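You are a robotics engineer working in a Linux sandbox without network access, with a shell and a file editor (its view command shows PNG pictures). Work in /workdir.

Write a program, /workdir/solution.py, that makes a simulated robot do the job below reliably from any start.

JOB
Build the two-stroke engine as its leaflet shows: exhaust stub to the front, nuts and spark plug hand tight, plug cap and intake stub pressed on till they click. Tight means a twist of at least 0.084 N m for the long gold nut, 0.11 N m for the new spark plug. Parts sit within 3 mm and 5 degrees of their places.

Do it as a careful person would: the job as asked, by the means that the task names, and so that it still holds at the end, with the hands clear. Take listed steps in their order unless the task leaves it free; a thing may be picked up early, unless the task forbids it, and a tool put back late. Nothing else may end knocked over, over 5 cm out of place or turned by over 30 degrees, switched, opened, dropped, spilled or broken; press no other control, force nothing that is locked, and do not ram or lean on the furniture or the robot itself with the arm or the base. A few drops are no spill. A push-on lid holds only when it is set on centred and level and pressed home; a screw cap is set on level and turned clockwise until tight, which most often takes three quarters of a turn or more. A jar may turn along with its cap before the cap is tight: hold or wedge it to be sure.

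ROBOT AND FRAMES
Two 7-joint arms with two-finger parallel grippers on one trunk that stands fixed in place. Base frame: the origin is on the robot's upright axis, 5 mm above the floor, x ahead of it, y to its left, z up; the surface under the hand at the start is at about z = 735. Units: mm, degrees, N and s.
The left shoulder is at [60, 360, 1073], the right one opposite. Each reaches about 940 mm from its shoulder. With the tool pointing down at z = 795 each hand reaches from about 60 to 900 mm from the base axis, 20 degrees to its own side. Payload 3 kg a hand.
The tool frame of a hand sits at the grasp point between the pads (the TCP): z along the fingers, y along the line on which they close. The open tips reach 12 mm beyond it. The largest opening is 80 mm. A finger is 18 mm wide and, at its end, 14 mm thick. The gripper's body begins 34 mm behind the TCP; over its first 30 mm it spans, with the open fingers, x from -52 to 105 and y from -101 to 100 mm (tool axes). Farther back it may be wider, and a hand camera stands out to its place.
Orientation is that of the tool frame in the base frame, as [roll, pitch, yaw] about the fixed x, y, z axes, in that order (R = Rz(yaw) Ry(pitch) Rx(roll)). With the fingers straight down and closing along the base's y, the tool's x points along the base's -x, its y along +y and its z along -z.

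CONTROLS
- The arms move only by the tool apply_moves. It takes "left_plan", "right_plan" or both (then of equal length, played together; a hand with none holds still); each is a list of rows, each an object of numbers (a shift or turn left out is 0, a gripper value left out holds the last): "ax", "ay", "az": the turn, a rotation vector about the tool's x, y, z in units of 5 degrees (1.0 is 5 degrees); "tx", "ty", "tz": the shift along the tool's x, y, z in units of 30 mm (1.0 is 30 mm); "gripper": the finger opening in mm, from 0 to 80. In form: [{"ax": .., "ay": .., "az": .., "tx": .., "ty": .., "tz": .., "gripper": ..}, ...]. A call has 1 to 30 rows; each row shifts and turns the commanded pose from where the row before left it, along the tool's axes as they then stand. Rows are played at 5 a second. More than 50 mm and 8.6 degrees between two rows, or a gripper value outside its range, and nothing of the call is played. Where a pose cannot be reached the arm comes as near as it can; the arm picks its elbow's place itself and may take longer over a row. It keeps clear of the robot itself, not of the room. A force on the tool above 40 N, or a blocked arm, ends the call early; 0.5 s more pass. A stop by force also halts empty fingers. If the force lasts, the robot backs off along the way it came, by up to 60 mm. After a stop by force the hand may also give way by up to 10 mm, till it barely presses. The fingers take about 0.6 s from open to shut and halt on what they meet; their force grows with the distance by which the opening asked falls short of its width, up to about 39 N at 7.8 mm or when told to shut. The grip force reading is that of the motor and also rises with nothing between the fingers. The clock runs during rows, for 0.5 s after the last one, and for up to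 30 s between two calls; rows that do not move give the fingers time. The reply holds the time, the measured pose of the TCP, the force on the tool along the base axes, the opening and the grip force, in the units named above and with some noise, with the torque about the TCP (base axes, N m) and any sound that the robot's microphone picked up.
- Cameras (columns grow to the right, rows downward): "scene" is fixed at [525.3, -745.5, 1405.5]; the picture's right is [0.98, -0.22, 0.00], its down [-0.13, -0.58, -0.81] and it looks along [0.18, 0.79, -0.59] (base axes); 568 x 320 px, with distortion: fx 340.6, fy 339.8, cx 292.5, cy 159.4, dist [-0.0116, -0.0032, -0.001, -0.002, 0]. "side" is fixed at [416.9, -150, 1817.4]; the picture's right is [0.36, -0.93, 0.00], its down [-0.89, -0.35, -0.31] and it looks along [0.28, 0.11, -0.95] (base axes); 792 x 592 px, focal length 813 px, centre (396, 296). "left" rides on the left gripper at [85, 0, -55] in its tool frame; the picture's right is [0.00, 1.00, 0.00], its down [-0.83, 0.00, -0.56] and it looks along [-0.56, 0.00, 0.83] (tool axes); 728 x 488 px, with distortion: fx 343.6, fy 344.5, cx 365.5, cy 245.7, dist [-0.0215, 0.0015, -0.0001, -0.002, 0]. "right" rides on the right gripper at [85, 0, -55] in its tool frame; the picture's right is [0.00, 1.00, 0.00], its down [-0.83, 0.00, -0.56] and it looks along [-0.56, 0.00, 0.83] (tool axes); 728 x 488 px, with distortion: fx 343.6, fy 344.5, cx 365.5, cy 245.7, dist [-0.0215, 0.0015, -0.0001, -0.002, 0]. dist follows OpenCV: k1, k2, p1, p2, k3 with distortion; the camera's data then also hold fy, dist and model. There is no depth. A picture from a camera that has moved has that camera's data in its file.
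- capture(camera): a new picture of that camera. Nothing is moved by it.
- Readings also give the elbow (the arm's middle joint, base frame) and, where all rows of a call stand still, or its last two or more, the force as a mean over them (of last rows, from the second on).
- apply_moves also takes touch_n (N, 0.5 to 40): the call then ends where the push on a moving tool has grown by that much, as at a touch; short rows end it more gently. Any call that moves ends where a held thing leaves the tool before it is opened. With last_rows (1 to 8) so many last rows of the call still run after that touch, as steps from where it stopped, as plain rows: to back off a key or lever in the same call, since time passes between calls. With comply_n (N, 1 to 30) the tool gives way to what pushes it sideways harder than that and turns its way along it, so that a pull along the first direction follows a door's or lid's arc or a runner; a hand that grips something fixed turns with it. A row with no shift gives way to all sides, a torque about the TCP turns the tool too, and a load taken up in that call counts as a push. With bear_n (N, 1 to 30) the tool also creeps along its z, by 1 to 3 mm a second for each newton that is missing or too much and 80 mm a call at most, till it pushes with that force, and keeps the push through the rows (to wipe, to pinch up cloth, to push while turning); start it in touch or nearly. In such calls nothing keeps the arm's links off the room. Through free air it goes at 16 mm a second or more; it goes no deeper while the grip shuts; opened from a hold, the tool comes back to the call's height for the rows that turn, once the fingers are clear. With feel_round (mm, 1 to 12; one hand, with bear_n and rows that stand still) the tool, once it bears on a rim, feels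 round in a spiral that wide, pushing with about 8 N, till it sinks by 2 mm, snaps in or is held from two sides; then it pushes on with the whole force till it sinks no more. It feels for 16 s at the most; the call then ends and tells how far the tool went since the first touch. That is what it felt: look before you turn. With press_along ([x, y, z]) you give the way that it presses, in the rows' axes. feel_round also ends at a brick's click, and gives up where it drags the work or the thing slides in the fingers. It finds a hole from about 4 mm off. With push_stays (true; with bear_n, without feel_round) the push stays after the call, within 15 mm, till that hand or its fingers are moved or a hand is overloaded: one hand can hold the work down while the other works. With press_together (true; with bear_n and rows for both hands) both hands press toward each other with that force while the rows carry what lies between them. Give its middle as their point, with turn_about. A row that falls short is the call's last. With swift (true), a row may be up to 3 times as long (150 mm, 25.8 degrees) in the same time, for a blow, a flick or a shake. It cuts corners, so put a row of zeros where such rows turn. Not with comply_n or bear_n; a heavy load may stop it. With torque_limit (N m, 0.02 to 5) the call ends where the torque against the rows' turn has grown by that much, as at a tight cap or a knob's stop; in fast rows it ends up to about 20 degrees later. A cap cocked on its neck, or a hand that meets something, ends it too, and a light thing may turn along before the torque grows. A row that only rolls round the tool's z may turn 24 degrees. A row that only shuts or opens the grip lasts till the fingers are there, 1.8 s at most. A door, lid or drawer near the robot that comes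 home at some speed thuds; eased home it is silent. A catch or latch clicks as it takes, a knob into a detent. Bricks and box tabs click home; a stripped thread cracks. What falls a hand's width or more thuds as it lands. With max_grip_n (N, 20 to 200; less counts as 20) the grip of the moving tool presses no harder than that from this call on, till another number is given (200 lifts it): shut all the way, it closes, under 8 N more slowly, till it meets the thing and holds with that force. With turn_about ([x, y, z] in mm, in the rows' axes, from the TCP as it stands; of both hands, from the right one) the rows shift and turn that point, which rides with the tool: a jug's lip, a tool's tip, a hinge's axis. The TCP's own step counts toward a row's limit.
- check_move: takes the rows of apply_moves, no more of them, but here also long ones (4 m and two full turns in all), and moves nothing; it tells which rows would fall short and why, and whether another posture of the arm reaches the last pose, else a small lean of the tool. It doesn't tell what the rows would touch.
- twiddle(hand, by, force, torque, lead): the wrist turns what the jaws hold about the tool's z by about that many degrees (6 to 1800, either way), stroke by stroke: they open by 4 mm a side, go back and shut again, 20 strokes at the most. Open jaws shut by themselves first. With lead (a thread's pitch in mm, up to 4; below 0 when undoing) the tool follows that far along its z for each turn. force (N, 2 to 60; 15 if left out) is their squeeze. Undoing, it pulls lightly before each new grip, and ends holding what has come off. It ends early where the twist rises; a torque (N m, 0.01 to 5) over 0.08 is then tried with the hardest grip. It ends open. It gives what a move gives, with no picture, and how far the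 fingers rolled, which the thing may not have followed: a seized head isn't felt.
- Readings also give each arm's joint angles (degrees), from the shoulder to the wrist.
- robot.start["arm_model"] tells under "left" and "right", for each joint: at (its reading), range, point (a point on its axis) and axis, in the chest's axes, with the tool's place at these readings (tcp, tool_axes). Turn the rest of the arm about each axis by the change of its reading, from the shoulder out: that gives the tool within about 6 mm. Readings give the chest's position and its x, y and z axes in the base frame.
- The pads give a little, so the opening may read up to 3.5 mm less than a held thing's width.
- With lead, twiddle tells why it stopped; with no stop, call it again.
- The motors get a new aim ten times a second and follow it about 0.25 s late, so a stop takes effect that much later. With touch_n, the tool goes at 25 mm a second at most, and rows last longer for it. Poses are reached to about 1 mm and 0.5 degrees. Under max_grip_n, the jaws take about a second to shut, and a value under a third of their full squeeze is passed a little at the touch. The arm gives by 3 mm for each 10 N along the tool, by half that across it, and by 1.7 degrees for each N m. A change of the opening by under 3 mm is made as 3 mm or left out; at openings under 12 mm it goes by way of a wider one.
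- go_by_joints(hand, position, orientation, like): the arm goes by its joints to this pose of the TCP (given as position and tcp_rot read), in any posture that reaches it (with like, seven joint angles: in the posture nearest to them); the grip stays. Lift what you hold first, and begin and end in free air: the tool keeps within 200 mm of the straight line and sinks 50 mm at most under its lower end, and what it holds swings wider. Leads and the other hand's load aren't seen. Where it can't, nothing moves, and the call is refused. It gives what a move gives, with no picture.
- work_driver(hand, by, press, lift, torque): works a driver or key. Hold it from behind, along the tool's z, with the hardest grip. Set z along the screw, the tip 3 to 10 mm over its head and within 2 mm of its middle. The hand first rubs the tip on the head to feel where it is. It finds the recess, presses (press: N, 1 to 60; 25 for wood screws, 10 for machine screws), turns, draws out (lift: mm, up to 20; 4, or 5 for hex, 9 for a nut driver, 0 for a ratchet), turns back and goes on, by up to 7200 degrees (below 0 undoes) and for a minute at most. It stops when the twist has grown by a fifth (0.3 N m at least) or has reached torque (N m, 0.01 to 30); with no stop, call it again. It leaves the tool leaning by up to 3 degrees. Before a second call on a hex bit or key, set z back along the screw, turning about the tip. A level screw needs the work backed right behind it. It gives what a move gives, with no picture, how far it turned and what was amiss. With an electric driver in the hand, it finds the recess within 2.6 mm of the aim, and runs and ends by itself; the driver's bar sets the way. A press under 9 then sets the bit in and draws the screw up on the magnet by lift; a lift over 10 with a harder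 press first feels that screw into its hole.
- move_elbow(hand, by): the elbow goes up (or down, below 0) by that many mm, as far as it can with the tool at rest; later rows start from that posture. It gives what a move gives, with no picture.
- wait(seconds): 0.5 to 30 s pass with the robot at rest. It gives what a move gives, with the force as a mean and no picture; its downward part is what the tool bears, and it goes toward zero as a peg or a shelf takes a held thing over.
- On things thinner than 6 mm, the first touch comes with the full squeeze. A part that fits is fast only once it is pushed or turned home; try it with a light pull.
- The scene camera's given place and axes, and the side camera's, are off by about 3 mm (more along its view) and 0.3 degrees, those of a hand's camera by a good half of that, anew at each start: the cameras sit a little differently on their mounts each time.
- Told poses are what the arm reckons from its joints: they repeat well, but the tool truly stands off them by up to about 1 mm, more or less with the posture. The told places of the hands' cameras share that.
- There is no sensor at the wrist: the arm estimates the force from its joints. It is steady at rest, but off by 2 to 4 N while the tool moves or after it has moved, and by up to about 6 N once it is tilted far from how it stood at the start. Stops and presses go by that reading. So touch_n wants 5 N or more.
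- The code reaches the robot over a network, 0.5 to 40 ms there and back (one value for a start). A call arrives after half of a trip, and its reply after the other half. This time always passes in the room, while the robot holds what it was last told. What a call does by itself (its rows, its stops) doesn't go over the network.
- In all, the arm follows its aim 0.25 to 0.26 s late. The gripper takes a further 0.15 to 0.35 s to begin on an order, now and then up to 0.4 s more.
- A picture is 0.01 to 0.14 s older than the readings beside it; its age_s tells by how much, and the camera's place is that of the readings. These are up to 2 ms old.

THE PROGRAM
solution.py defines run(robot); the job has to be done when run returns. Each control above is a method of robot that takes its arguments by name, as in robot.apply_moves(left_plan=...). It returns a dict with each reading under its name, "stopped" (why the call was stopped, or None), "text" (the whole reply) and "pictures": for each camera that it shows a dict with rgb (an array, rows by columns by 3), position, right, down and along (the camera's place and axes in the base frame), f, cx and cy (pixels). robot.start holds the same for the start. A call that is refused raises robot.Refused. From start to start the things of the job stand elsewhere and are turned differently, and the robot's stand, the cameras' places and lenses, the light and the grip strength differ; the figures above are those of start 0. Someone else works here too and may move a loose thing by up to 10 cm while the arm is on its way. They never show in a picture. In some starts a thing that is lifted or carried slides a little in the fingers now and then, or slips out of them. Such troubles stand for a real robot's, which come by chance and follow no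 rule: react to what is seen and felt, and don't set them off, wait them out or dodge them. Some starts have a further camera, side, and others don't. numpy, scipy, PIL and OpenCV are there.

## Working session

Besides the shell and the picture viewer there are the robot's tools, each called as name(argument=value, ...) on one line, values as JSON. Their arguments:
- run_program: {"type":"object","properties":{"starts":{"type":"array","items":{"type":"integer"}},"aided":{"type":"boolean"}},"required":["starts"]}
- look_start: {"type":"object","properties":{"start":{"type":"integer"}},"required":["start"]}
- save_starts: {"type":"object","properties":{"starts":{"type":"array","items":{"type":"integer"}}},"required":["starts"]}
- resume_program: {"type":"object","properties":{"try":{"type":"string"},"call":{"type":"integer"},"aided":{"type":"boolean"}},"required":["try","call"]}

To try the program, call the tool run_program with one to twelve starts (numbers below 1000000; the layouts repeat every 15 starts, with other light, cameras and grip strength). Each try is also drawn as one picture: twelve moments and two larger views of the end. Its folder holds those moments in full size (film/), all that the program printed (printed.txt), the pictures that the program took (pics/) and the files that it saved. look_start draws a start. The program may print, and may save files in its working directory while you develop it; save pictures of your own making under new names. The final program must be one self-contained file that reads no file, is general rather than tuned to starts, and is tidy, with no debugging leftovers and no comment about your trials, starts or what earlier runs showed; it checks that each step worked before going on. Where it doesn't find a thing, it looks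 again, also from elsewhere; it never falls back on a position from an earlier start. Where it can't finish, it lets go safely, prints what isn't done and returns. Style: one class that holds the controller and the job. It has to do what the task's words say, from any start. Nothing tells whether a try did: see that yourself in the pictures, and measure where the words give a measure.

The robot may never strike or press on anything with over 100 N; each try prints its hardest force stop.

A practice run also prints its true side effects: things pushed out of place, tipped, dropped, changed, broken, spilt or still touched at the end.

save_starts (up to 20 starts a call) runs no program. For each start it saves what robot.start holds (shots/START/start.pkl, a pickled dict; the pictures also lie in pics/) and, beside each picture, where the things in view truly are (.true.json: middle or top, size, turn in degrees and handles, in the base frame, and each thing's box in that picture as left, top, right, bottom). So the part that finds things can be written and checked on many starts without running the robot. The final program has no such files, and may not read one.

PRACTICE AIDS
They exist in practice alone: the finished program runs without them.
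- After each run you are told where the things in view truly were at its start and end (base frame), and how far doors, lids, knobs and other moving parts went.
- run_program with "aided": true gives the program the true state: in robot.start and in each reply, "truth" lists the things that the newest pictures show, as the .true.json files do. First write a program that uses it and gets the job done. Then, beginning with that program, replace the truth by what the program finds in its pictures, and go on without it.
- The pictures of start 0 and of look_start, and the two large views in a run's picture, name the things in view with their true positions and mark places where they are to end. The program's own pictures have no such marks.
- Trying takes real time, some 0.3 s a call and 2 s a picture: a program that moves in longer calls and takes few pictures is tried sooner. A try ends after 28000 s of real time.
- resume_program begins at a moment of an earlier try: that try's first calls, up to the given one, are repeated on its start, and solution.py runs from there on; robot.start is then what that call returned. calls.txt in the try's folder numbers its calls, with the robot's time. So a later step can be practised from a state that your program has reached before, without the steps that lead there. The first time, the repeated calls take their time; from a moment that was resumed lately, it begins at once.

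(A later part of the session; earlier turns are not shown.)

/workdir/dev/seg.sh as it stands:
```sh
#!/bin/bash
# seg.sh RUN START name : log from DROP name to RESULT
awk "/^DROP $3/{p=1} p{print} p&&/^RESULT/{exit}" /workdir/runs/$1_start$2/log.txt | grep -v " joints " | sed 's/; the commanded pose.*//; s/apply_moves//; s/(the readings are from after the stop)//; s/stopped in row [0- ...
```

View /workdir/view/a.png

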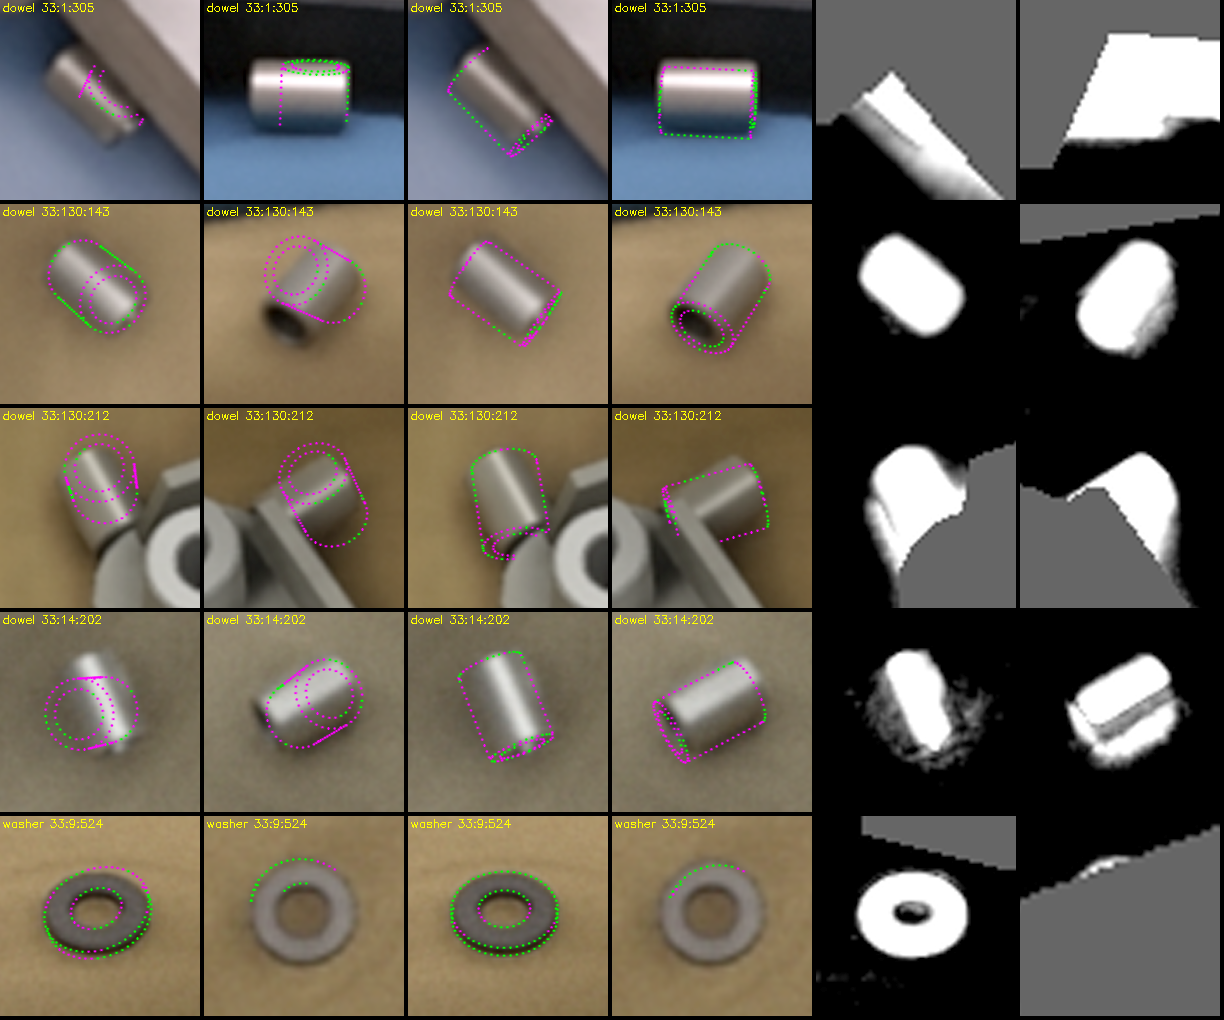

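```bash
cd /workdir && W=150 dev/seg.sh 033 8 plug | grep -v "CHECKPOINT\|LOSE\|spot\|max_grip\|TOUCH" | head -24; echo; W=150 dev/seg.sh 033 0 green | tail -9; grep -h -B2 "passed its limit" runs/033_start{0,3,6}/log.txt | sed -E "s/, 'press_along': \[[^]]*\]//; s/ +/ /g" | cut -c1-140
```

```text
DROP plug [ 111.05 -101.91 182.62] r[-64.07 156.1 6.7 ]
PRINT The spark plug: dropped.
FALLEN plug from [536.43 158.26 930.04] true [([567.0, 209.0, 758.0], -166.0, 90)] found [567.09 208.35 758.27] [573.84 176.56 758.26] yaw 28.92 tilt 
PLAN plug right c16 det2 tilt 20 grip 90 w65 yaw -168 turn -104 span 638 open 75 67s
 at [573.11 176.97 758.05] yaw -155.03 tilt 89.99 score 0.68 n 836 turn err 0.8
 hold #739 [ 0.23 -32.72 -6.11] r[-77.78 -54.12 -54.42] 0.74/271 firm 64.6
 hold #743 [ 0.29 -32.63 -6.12] r[-77.71 -54.18 -54.35] 0.75/271 firm 64.6
 hold #748 [ 0.29 -32.65 -6.12] r[-77.71 -54.21 -54.33] 0.72/272 firm 64.6
 line_up ('[ -60. -160. 10.4] r[ 24.88 -87.48 24.88]', 'drop 0.0')
 lower True 8.0 [ 0.04 -0.13 0.1 ] r[-0.07 -0.17 0.1 ]
PLAN plug right c30 det2 tilt 20 grip 90 w65 yaw -135 turn -72 span 641 open 75 66s
 at [473.07 288.45 757.81] yaw -99.35 tilt 90.00 score 0.70 n 835 turn err -8.4
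 hold #765 [ -0.33 -32.63 -5.09] r[-77.67 -54.26 -54.25] 0.80/271 firm 64.8
 hold #769 [ -0.36 -32.61 -5.06] r[-77.73 -54.29 -54.27] 0.73/271 firm 64.8
 hold #773 [ -0.42 -32.67 -5.01] r[-77.84 -54.29 -54.34] 0.68/271 firm 64.8
 line_up ('[ -60. -160. 10.4] r[ 24.88 -87.48 24.88]', 'drop 0.0')
 lower True 8.0 [0.28 0.04 0.02] r[-0.13 -0.2 0.17]
PLAN plug right c30 det2 tilt 20 grip 90 w65 yaw -135 turn -72 span 641 open 75 62s
 at [473.1 289.16 757.82] yaw -126.58 tilt 90.00 score 0.73 n 834 turn err -7.6
 hold #790 [ 0.2 -32.58 -4.65] r[-77.66 -54.44 -54.57] 0.78/270 firm 64.8
 hold #794 [ 0.22 -32.55 -4.61] r[-77.67 -54.48 -54.56] 0.76/270 firm 64.8
 hold #797 [ 0.17 -32.58 -4.57] r[-77.76 -54.49 -54.62] 0.73/270 firm 64.8
 line_up ('[ -60. -160. 10.4] r[ 24.88 -87.48 24.88]', 'drop 0.5')
 lower True 8.0 [0.25 0.2 0.24] r[-0.11 -0.26 -0.04]

 at [572.78 231.78 735.55] yaw -99.91 tilt 0.01 score 0.93 n 883 
 #549 left {'max_grip_n': 20} p[569.0, 207.2, 747.1] F[-1.2, 0.9, 2.8] gap 11.5/18.2 
 hold #552 [ -0.21 25.72 -12.04] r[ -0.27 -0.01 -89.89] 0.88/242 firm 11.5
 hold #556 [ -0.22 25.75 -12.09] r[ -0.25 -0.03 -89.96] 0.83/242 firm 11.5
 hold #560 [ -0.24 25.74 -12.12] r[ -0.22 -0.01 -90. ] 0.84/242 firm 11.5
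 line_up ('[-0.39 0.5 90.76] r[-0. 0.01 0.02]', 'drop 69.8')
 lower True 101.0 [-0.38 0.82 70.73] r[ 0.07 -0.26 0.1 ]
 ring #566 True [3.83 4.4 3.82] [3.38 4.05 3.37] 
RESULT ok green [([672.0, 42.0, 844.0], -81.0, 12)]
PLAN green left c6 det0 tilt 12 grip 12 w64 yaw 81 turn -73 span 445 open 76 0s
 at [550.85 225.95 735.57] yaw -99.11 tilt 0.04 score 0.90 n 951 
 #404 apply_moves left {'max_grip_n': 20} p[551.7, 227.5, 749.6] F[1.9, -0.5, 2.0] gap 61.2/0.1 stopped in row 1 (left hand): the force on t
--
PLAN green left c15 det1 tilt 27 grip 27 w64 yaw -100 turn 88 span 461 open 80 CRAMPED swivel -5 89s
 at [551.21 226.75 735.55] yaw 80.79 tilt 0.01 score 0.91 n 1079 turn err -8.4
 #461 apply_moves left {'max_grip_n': 20} p[553.3, 224.9, 751.5] F[0.7, 0.8, 0.2] gap 31.5/0.1 stopped in row 1 (left hand): the force on th
--
 #484 apply_moves left {'touch_n': 5} p[544.6, 236.2, 748.7] F[1.2, 0.5, 0.1] gap 24.8/0.0 stopped in row 4 (left hand): TOUCH
 at [567.23 224.93 735.55] yaw 65.67 tilt 0.01 score 0.90 n 423 
 #487 apply_moves left {'max_grip_n': 20} p[545.6, 236.1, 750.7] F[1.0, 0.0, 0.2] gap 0.0/23.9 stopped in row 1 (left hand): the force on th
--
 hold #390 [ 0.49 -32.14 -61.86] r[ -0.04 -0.06 -89.87] 0.75/524 firm 25.9
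 line_up ('[ 0.25 0.51 93.98] r[0. 0. 0.03]', 'drop 0.2')
 #392 apply_moves left {'touch_n': 6} p[668.9, 5.7, 902.9] F[-0.4, 0.3, -4.6] gap 26.1/43.9 stopped in row 25 (left hand): the force on the 
--
PLAN green right c2 det0 tilt 0 grip 0 w64 yaw -156 turn -74 span 568 open 76 0s
 at [453.24 152.09 744.6 ] yaw -66.43 tilt 0.03 score 0.94 n 957 
 #297 apply_moves right {'max_grip_n': 20} p[455.5, 153.5, 758.3] F[-0.4, -0.6, 1.9] gap 51.1/0.2 stopped in row 1 (right hand): the force o
```

```bash
cd /workdir && ls src dev && wc -l src/* && cat dev/mk.sh && cat src/00_head.py src/10_geometry.py src/20_parts.py
```

```text
dev:
cam.py
ck.py
crop.py
d1.py
d2.py
devmix.py
e1.py
e2.py
e3.py
ed.py
end.py
engines.pkl
f0.py
f1.py
f2.py
f3.py
f4.py
f5.py
f6.py
f7.py
f8.py
fall.py
g1.py
g2.py
g3.py
g4.py
g5.py
g6.py
g7.py
g8.py
h0.py
h1.py
h2.py
h3.py
holds.py
j1.py
lg.sh
lib.py
lows.py
m1.py
m2.py
m3.py
mk.sh
mont.py
opt.py
p2.py
p3.py
p4.py
p5.py
pm.py
r.py
r1.py
s1.py
s9.py
seg.sh
slips.py
summ.py
t9.py
world0.pkl
world1.pkl
world10.pkl
world11.pkl
world12.pkl
world13.pkl
world14.pkl
world2.pkl
world3.pkl
world4.pkl
world5.pkl
world6.pkl
world7.pkl
world8.pkl
world9.pkl
x1.py
x2.py
xbase.py
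z.py

src:
00_head.py
10_geometry.py
20_parts.py
30_vision.py
40_kinds.py
50_arms.py
55_survey.py
60_plan.py
70_handle.py
80_job.py
    27 src/00_head.py
   297 src/10_geometry.py
   105 src/20_parts.py
   312 src/30_vision.py
   131 src/40_kinds.py
   293 src/50_arms.py
   245 src/55_survey.py
   146 src/60_plan.py
   212 src/70_handle.py
   173 src/80_job.py
  1941 total
#!/bin/bash
# mk.sh [dev files]: builds solution.py
cd /workdir; cat src/*.py "$@" > solution.py; python3 -m py_compile solution.py && wc -l solution.py
"""Builds the two-stroke engine from its leaflet with two arms and their hand cameras."""

import re
from contextlib import suppress
from functools import lru_cache, partial
from itertools import product
from types import SimpleNamespace as Record

import cv2
import numpy as np
from numpy.linalg import norm
from scipy.ndimage import map_coordinates, maximum_filter1d
from scipy.spatial import ConvexHull, KDTree
from scipy.spatial.transform import Rotation

EDGE_FLOOR = 2.5        # weakest edge that counts, in grey levels a pixel
PIXEL_NOISE = 0.5
SURE = 0.7              # the share of its edges that has to show for a thing to count as found at a glance
FOUND = 0.55            # the share that will do at a closer look
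PRESENT = 0.45          # the share that will do where the thing is known to have been
LIKELY = 0.35           # the share that makes a place worth a closer look
LEVEL, ASLANT = 0.02, 6.0   # the degrees by which a fit may tip a part that rests level, or that leans on something
SNUG, HAND_TIGHT = 0.14, 0.2    # twists in N m; the job asks for 0.084 on the nuts and 0.11 on the plug
CLICKS = {"click", "snap"}
HANDS = ("left", "right")
SIDE = {"left": 1.0, "right": -1.0}

# ---------------------------------------------------------------- geometry

UP = np.array([0.0, 0.0, 1.0])
AXIS = (0.0, 0.0)


def pose(x=0.0, y=0.0, z=0.0, yaw=0.0):
    """A 4x4 frame at a place, turned about the vertical by yaw degrees."""
    c, s = np.cos(np.radians(yaw)), np.sin(np.radians(yaw))
    return np.array([[c, -s, 0, x], [s, c, 0, y], [0, 0, 1, z], [0, 0, 0, 1.0]])


def twist(shift=(0, 0, 0), turn=(0, 0, 0)):
    """A 4x4 frame from a shift and a rotation vector in degrees."""
    frame = np.eye(4)
    frame[:3, :3] = cv2.Rodrigues(np.radians(np.asarray(turn, float)))[0]
    frame[:3, 3] = shift
    return frame


def inverse(frame):
    back = np.eye(4)
    back[:3, :3] = frame[:3, :3].T
    back[:3, 3] = -frame[:3, :3].T @ frame[:3, 3]
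    return back


def carry(frame, points):
    return np.asarray(points, float) @ frame[:3, :3].T + frame[:3, 3]


def placed(frames, points):
    """The points as each of the frames carries them."""
    return np.swapaxes(frames[..., :3, :3] @ np.transpose(points) + frames[..., :3, 3:], -1, -2)


def shifted(frames, shifts):
    change = np.zeros(np.shape(shifts)[:-1] + (4, 4))
    change[..., :3, 3] = shifts
    return frames + change


def raised(frames, heights):
    return shifted(frames, np.multiply.outer(heights, UP))


def turns(period):
    """The frames that turn about the vertical in steps of period degrees."""
    return np.array([pose(yaw=yaw) for yaw in range(0, 360, period)])


def rotvec(frame):
    return Rotation.from_matrix(frame[:3, :3]).as_rotvec(degrees=True)


def yaw_of(frame):
    return np.degrees(np.arctan2(frame[1, 0], frame[0, 0]))


def tilt_of(frame):
    return np.degrees(np.arccos(np.clip(frame[2, 2], -1, 1)))


def wrap(angle, period=360.0):
    return (angle + period / 2) % period - period / 2


def unit(vectors):
    return vectors / np.maximum(norm(vectors, axis=-1, keepdims=True), 1e-9)


def dot(these, those):
    return (these * those).sum(-1)


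def angle_between(these, those):
    return np.degrees(np.arccos(np.clip(dot(these, those), -1, 1)))


def between(start, end, share):
    """The frame that lies a share of the way from start to end."""
    frame = start @ twist(turn=rotvec(inverse(start) @ end) * share)
    frame[:3, 3] = start[:3, 3] + (end[:3, 3] - start[:3, 3]) * share
    return frame


# ------------------------------------------------------------------ shapes
# A shape is a set of upright convex prisms (a core polygon grown by a radius)
# and of the edges that a camera can see on them.


def rect(half_x, half_y, x=0.0, y=0.0):
    return [(x + half_x, y - half_y), (x + half_x, y + half_y),
            (x - half_x, y + half_y), (x - half_x, y - half_y)]


def hexagon(flats):
    angles = np.radians(30 + 60 * np.arange(6))
    return flats / np.sqrt(3) * np.c_[np.cos(angles), np.sin(angles)]


def prism(core, radius, low, high, edges="ts", solid=True):
    """edges names what shows: t(op outline), b(ottom outline), s(ides)."""
    return Record(core=np.array(core, float).reshape(-1, 2), radius=radius,
                  low=low, high=high, edges=edges, solid=solid)


def hole(core, radius, height):
    return prism(core, radius, height, height, "t", solid=False)


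def spread(length, step, least=1):
    count = max(least, int(length / step + 0.613))
    return (np.arange(count) + 0.5) / count


def corner_arcs(core):
    """For each corner of a core, the range of directions that it faces."""
    if len(core) == 1:
        return [(0.0, 2 * np.pi)]
    sides = np.roll(core, -1, 0) - core
    facing = np.arctan2(-sides[:, 0], sides[:, 1])
    return [(facing[i - 1], (facing[i] - facing[i - 1]) % (2 * np.pi)) for i in range(len(core))]


def outline(part, step):
    """Points round a prism, with their outward normals."""
    points, angles = [], []
    for i, (first, sweep) in enumerate(corner_arcs(part.core)):
        corner, following = part.core[i], part.core[(i + 1) % len(part.core)]
        if part.radius > 0:
            shares = spread(part.radius * sweep, step, int(sweep * 2.6))
            points.append(np.tile(corner, (len(shares), 1)))
            angles.append(first + sweep * shares)
        if len(part.core) > 1:
            shares = spread(norm(following - corner), step)
            points.append(corner + shares[:, None] * (following - corner))
            angles.append(np.full(len(shares), first + sweep))
    angles = np.concatenate(angles)
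    normals = np.c_[np.cos(angles), np.sin(angles)]
    return np.vstack(points) + part.radius * normals, normals


def faces(part):
    """The planes (normal, offset) that bound a prism, its round sides cut into facets."""
    angles = np.concatenate([first + sweep * np.linspace(0, 1, 2 + int(sweep * 2 * (part.radius > 0)))[1:]
                             for first, sweep in corner_arcs(part.core)])
    normals = np.c_[np.cos(angles), np.sin(angles)]
    offsets = (normals @ part.core.T).max(1) + 0.97 * part.radius
    return np.vstack([np.c_[normals, np.zeros(len(normals)), offsets],
                      [0, 0, 1, part.high], [0, 0, -1, -part.low]])


def skin(parts, spacing):
    """Points all over the faces of prisms."""
    points = []
    for part in parts:
        rim = np.vstack([outline(part, spacing)[0]] + [part.core] * (part.radius == 0))
        grid = rim.min(0) + list(product(*(size * spread(size, spacing) for size in np.ptp(rim, axis=0))))
        sides = faces(part)[:-2]
        inside = grid[(grid @ sides[:, :2].T < sides[:, 3]).all(1)]
        layers = [(rim, z) for z in np.linspace(part.low, part.high, 2 + int((part.high - part.low) / spacing))]
        layers += [(inside, part.low), (inside, part.high)]
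        points += [np.c_[layer, np.full(len(layer), z)] for layer, z in layers]
    return np.vstack(points)


def shape(parts, step):
    """Gathers the level edges of prisms, their bounding planes and points on their skin."""
    solids = [faces(part) for part in parts if part.solid]
    points, tangents = [np.zeros((0, 3))], [np.zeros((0, 3))]
    for part in parts:
        rim, normals = outline(part, step)
        for height in [part.high] * ("t" in part.edges) + [part.low] * ("b" in part.edges):
            edge, shown = np.c_[rim, np.full(len(rim), height)], np.ones(len(rim), bool)
            for planes in solids * part.solid:
                outside = edge @ planes[:, :3].T - planes[:, 3]
                shown &= (outside[:, :-2].max(1) > -0.05) | (outside[:, -2:].max(1) > 0.01)
            points.append(edge[shown])
            tangents.append(np.c_[-normals[:, 1], normals[:, 0], np.zeros(len(rim))][shown])
    skins = [skin([part], 10) for part in parts if part.solid]
    whole = np.vstack(skins)
    middle = (whole.min(0) + whole.max(0)) / 2
    return Record(parts=parts, step=step, points=np.vstack(points), tangents=np.vstack(tangents), solids=solids,
                  skins=skins, skin=whole, middle=middle, radius=norm(whole - middle, axis=1).max())


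def with_rings(model, frame, *radii):
    """A shape with further edges: circles round the z axis of a frame."""
    for radius in radii:
        rim, normals = outline(hole(AXIS, radius, 0), model.step / 2)
        model.points = np.vstack([model.points, rim @ frame[:3, :2].T + frame[:3, 3]])
        model.tangents = np.vstack([model.tangents, (normals[:, ::-1] * [-1, 1]) @ frame[:3, :2].T])
    return model


def with_taper(model, foot, top, height):
    """A shape with a further solid that widens from an outline at its foot to one at a height."""
    foot, top = np.c_[foot, np.zeros(len(foot))], np.c_[top, np.full(len(top), height)]
    model.solids.append(ConvexHull(np.vstack([foot, top])).equations * [1, 1, 1, -1])
    for start, end in [*zip(foot, top), *zip(foot, np.roll(foot, 1, 0))]:
        shares = spread(norm(end - start), model.step)[:, None]
        model.points = np.vstack([model.points, start + shares * (end - start)])
        model.tangents = np.vstack([model.tangents, unit(shares * (end - start))])
    return model


def edges_from(model, eye):
    """A shape's edge points and tangents, with the upright outlines seen from an eye."""
    points, tangents = [model.points], [model.tangents]
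    for part in model.parts:
        if "s" not in part.edges:
            continue
        heights = part.low + (part.high - part.low) * spread(part.high - part.low, model.step)
        for corner, (first, sweep) in zip(part.core, corner_arcs(part.core)):
            feet = [corner]
            if part.radius > 0:
                to_eye = eye[:2] - corner
                aside = np.arccos(min(1.0, part.radius / max(norm(to_eye), 1e-6)))
                angles = np.arctan2(to_eye[1], to_eye[0]) + np.array([aside, -aside])
                feet = [corner + part.radius * np.array([np.cos(a), np.sin(a)])
                        for a in angles if aside > 0 and (a - first) % (2 * np.pi) <= sweep]
            for foot in feet:
                points.append(np.c_[np.tile(foot, (len(heights), 1)), heights])
                tangents.append(np.tile(UP, (len(heights), 1)))
    return np.vstack(points), np.vstack(tangents)


def hidden_by(solids, points, eye, grow=-0.12):
    """Which points have one of the solids between them and the eye."""
    hidden = np.zeros(len(points), bool)
    for planes in solids:
        room = planes[:, 3] + grow - points @ planes[:, :3].T
        rate = (eye - points) @ planes[:, :3].T
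        rate[np.abs(rate) < 1e-9] = 1e-9
        enter = np.where(rate < 0, room / rate, 0).max(1)
        leave = np.where(rate > 0, room / rate, 1).min(1)
        hidden |= np.maximum(enter, 0) < np.minimum(leave, 1)
    return hidden


# ----------------------------------------------------------------- terrain
# Maps of how high things stand, a cell to the millimetre, with everything grown sideways by a margin.

MAP_CORNER, MAP_SIZE = np.array([150.0, -950.0]), (1050, 1900)
TIGHT, CLOSE, NEAR, WIDE, FAR = 1, 2, 6, 13, 60
LEAST, ROOMY, AMPLE = (TIGHT, CLOSE, NEAR), (NEAR, NEAR, WIDE), (WIDE, WIDE, FAR)   # for the fingers, palm and arm


def terrain_of(things, bench):
    """A function that gives the map of things on the bench for a margin."""
    blocks = [carry(thing.frame, points) for thing in things for points in thing.model.skins]
    heights = np.full(MAP_SIZE, bench, np.float32)
    for block in sorted(blocks, key=lambda points: points[:, 2].max()):
        cells = np.round(block[:, :2] - MAP_CORNER).astype(np.int32)
        cv2.fillConvexPoly(heights, cv2.convexHull(cells[:, ::-1].copy()), float(block[:, 2].max()))

    @lru_cache(maxsize=None)
    def grown(margin):
        square = round(0.42 * margin)
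        return cv2.dilate(cv2.dilate(heights, np.ones((2 * square + 1,) * 2)),
                          cv2.getStructuringElement(cv2.MORPH_CROSS, (3, 3)), iterations=margin - square)

    return grown


def height_at(heights, points):
    rows, columns = (np.clip(points[..., i] - MAP_CORNER[i] + 0.5, 0, MAP_SIZE[i] - 1).astype(int) for i in (0, 1))
    return heights[rows, columns]


def depth_in(heights, frames, points):
    """For each frame, how far its points would have to rise to be over a map; below 0 where they are."""
    points = placed(frames, points)
    return (height_at(heights, points) - points[..., 2]).max(-1)


def clearance_round(heights, place):
    """A function that tells for frames near a place how far their points stay from a map, or how deep they are."""
    corner = np.round(place - (240, 240, 30))
    tops = height_at(heights, corner[:2] + 2 * np.dstack(np.mgrid[:240, :240])) - corner[2]
    field, buried = np.full((160, 240, 240), 27, np.float32), 0.0
    for level in range(160):
        aside = cv2.distanceTransform(np.uint8(tops < 2 * level), cv2.DIST_L2, cv2.DIST_MASK_PRECISE)
        for over, layer in enumerate(field[level:level + 14]):
            np.minimum(layer, 2 * np.hypot(aside, over) - 1, out=layer)
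    for layer in field[::-1]:
        buried += np.clip(5 - layer, 0, 2)
        layer -= 0.3 * buried

    def clearance(frames, points):
        cells = np.moveaxis(placed(frames, points) - corner, -1, 0) / 2
        return map_coordinates(np.moveaxis(field, 0, -1), cells, order=1, cval=FAR).min(-1)

    return clearance


# ------------------------------------------------------------------- parts
# Sizes in mm. Each part's origin is the middle of its foot. The crankcase's origin is on the bench
# under the piston, with x toward the intake and y to the back; fitted parts share those axes.

DECK, INTAKE, STUD_TOP = 92.0, 70.0, 197.0
STUDS = [(-28.0, 28.0), (28.0, -28.0), (28.0, 28.0), (-28.0, -28.0)]
PLAIN_STUDS, DOWEL_STUDS = STUDS[:2], STUDS[2:]
POCKET = (82.0, 0.0)
PEGS = (-75, -25, 25, 75)

CRANKCASE = shape(
    [prism(rect(109.7, 61, 25.05), 0, 0, 7.8, "t"),
     prism(rect(31.35, 31.45), 9.6, DECK - 6, DECK, "t"),
     prism(rect(41, 39), 0, 8, DECK - 6, ""),
     prism(rect(18, 47), 0, 31, 68, ""),
     prism(rect(8, 60), 0, 42, 58, ""),
     prism(rect(36.05, 26.1, 74.05), 0, 26, INTAKE, "t"),
     prism(rect(5, 30, 86), 0, 8, 26, ""),
     prism(AXIS, 19.7, DECK + 12, DECK + 47, "s"),
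     prism(AXIS, 12, DECK, DECK + 12, ""),
     hole(AXIS, 19.55, DECK),
     hole(rect(13.8, 11.8, *POCKET), 0, INTAKE)]
    + [hole(stud, 6.1, DECK) for stud in DOWEL_STUDS]
    + [prism(stud, 3.15, DECK, STUD_TOP - 18, "s") for stud in STUDS]
    + [prism(stud, 3.45, STUD_TOP - 18, STUD_TOP - 1.5, "s") for stud in STUDS]
    + [prism((x, y), 5.5, 7.8, 12, "") for x in (-74, 124) for y in (-51, 51)], 3)

BOARD = shape([prism(rect(104.8, 119.8), 0, 0, 14, "t"),
               prism(rect(26, 22, -68, 85.2), 0, 14, 29.7, "t"), hole(rect(14.3, 12, -68, 85.2), 0, 29.7),
               hole((25, 20), 11.9, 14.5), prism((72, 75), 4.5, 14, 22, "")]
              + [prism((x, y), 3, 14, top, "") for x in PEGS for y, top in ((-92, 19), (-40, 28))], 4)
RACK = shape([prism(rect(50, 100), 0, 0, 5.6, "t")] + [prism(rect(2.5, 100, x), 0, 6, 15.6, "") for x in (-25, 25)]
             + [hole((0, y), 20.85, 17.6) for y in (-55, 55)], 4)
LEAFLET = shape([hole(rect(210, 155, 0, 155), 0, 0)]
                + [prism(rect(210, 5, 0, y), 0, -3, 0, "") for y in range(5, 310, 10)], 6)
TOWER = shape([prism(rect(45, 45), 0, DECK, STUD_TOP + 8), prism(AXIS, 11, DECK, 254)], 20)    # the built engine
BEHIND_CRANKCASE = shape([prism(rect(330, 90, 0, 340), 0, 0, 280, "")], 20)     # kept clear till the leaflet is found


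def gasket_shape(dowel_hole):
    return shape([prism(AXIS, 32, 0, 2, "t"), hole(AXIS, 20.85, 2)]
                 + [prism(stud, 10.5, 0, 2, "t") for stud in STUDS]
                 + [hole(stud, 4.3, 2) for stud in PLAIN_STUDS]
                 + [hole(stud, dowel_hole, 2) for stud in DOWEL_STUDS], 2)


BASE_GASKET, HEAD_GASKET = gasket_shape(6.1), gasket_shape(4.3)
DOWEL = shape([prism(AXIS, 5.4, 0.35, 14.65, "tbs"), hole(AXIS, 3.8, 14.8), hole(AXIS, 3.8, 0.2)], 1)
BARREL = shape([prism(rect(28, 28), 16.5, 0, 61.2, "t"), prism(AXIS, 27.8, 61.2, 62, "t"), hole(AXIS, 20.4, 62),
                prism(rect(15, 8, 0, -53), 0, 11, 41, "")]
               + [prism(stud, 9.3, 61.2, 62, "t") for stud in STUDS]
               + [prism(0.75 * np.array(stud), 7, 61.2, 62, "") for stud in STUDS]
               + [hole(stud, 4.27, 62) for stud in PLAIN_STUDS]
               + [hole(stud, 6.07, 62) for stud in DOWEL_STUDS], 2)
BARREL = with_rings(BARREL, twist((0, -61.5, 26), (90, 0, 0)), 16.6, 9)
HEAD = shape([prism(rect(31.4, 30.4), 12.5, 0, 9.5, "t"), prism(AXIS, 13.5, 9, 25.7, "t"), hole(AXIS, 7.45, 25.5)]
             + [prism(stud, 8.8, 9, 26.1, "t") for stud in STUDS] + [hole(stud, 4.27, 26.1) for stud in STUDS]
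             + [prism(rect(1.45, 37.9, x), 0, 9, 25.6, "t") for x in (-15.5, 15.5)]
             + [prism(rect(1.45, 28, x), 0, 9, 25.6, "t") for x in (-42.45, 42.45)]
             + [prism(rect(1.2, 14, 0, y), 0, 9, 24.6, "t") for y in (-27, 27)], 2)
WASHER = shape([prism(AXIS, 8.45, 0.6, 2.4, "tb"), hole(AXIS, 4.1, 2.4), hole(AXIS, 4.1, 0.6)], 1)
NUT = shape([prism(hexagon(13), 0, 0, 18, "tbs"), hole(AXIS, 3.83, 18), hole(AXIS, 3.83, 0)], 1)
PLUG = shape([prism(AXIS, 3, 0, 1.4, ""), prism(AXIS, 6.75, 1.4, 12.2, "bs"), prism(AXIS, 9.7, 12.2, 16.3, "b"),
              prism(hexagon(20.8), 0, 16.3, 26.5, "tbs"), prism(AXIS, 5.55, 26.5, 55, "ts"),
              prism(AXIS, 2.95, 55, 63, "s"), prism(AXIS, 2, 63, 65, "")], 1)
CAP = shape([prism(AXIS, 10.3, 0, 42.5, "bs"), prism(AXIS, 8.6, 42.5, 45.5, "t")], 1.5)
REED = shape([prism(rect(14.9, 11.85), 6.1, 24.5, 33, "tb"), hole(AXIS, 9.1, 33),
              prism(rect(12.8, 11), 0, 18.8, 24.5, "s"), prism(rect(12.8, 6.5), 0, 9.6, 18.8, ""),
              prism(rect(12.8, 2), 0, 0, 9.6, "")], 1.5)
REED = with_taper(REED, rect(12.8, 2), rect(12.8, 11), 18.8)
STUB = shape([prism(AXIS, 8.4, 0, 6, ""), prism(AXIS, 16.85, 6, 9, "tb"),
              prism(AXIS, 12.9, 9, 37, "t"), prism(AXIS, 13.55, 25.2, 33.4, "tbs"), hole(AXIS, 9.35, 37)], 1.5)

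DOWN = np.diag([-1.0, 1.0, -1.0, 1.0])
PAD, TIP, PAD_HALF = 5.0, 12.2, 8.8     # from the TCP to the pads' best spot and to their ends; half their width
PAD_SPOT = twist((0, 0, PAD))

# Points that lie so deep under the hand's and the arm's surface that no stud can pass between them unnoticed.
PALM_DEPTH, ARM_DEPTH = 3, 7
PALM = skin([prism(rect(18, 100), 0, -100, -37), prism([(10, 0), (0, 75), (-10, 0), (0, -75)], 18, -100, -78),
             prism(rect(14, 13, -35), 0, -77, -45), prism(rect(14, 11, 90), 0, -79, -48),
             prism(rect(28, 4, 47), 0, -97, -63)], 9)
FLANGES = {hand: skin([prism([(22, 0), (5, 72), (-5, 72), (-22, 0)] * np.array(side), 20, -147, -110)], 14)
           for hand, side in SIDE.items()}
WRIST = skin([prism(AXIS, 38, -76, 100), prism([(0, -17), (0, 17), (-108, 25), (-108, 20)], 20, -44, 44)], 14)
FOREARM = skin([prism([(0, 0), (-110, 0)], 46, 30, 100), prism([(0, 0), (-110, 0)], 39, 100, 124),
                prism([(-90, 0), (-150, 0)], 47, -15, 100), prism([(-190, 0), (-330, 0)], 48, -48, 75)], 14)


@lru_cache(maxsize=None)
def fingers_at(gap):
    """The fingers in the tool's frame at an opening."""
    parts = [prism(rect(wide, (far - near) / 2, 0, side * (gap + near + far) / 2), 0, low, high)
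             for wide, near, far, low, high in ((PAD_HALF, 0, 13.5, -5.2, TIP), (10, 8, 20, -16, -5.2),
                                                (10.5, 11, 27, -34, -16)) for side in (1, -1)]
    fingers = shape(parts, 20)
    fingers.skin = np.vstack([skin(parts[:2], 4), skin(parts[2:], 7)])
    return fingers


def plumb_in(tool):
    """The frame between the pads whose z runs the way that a held part would sink."""
    return twist((0, 0, PAD + 2), (0, np.degrees(np.arctan2(-tool[2, 0], -tool[2, 2])), 0))
```

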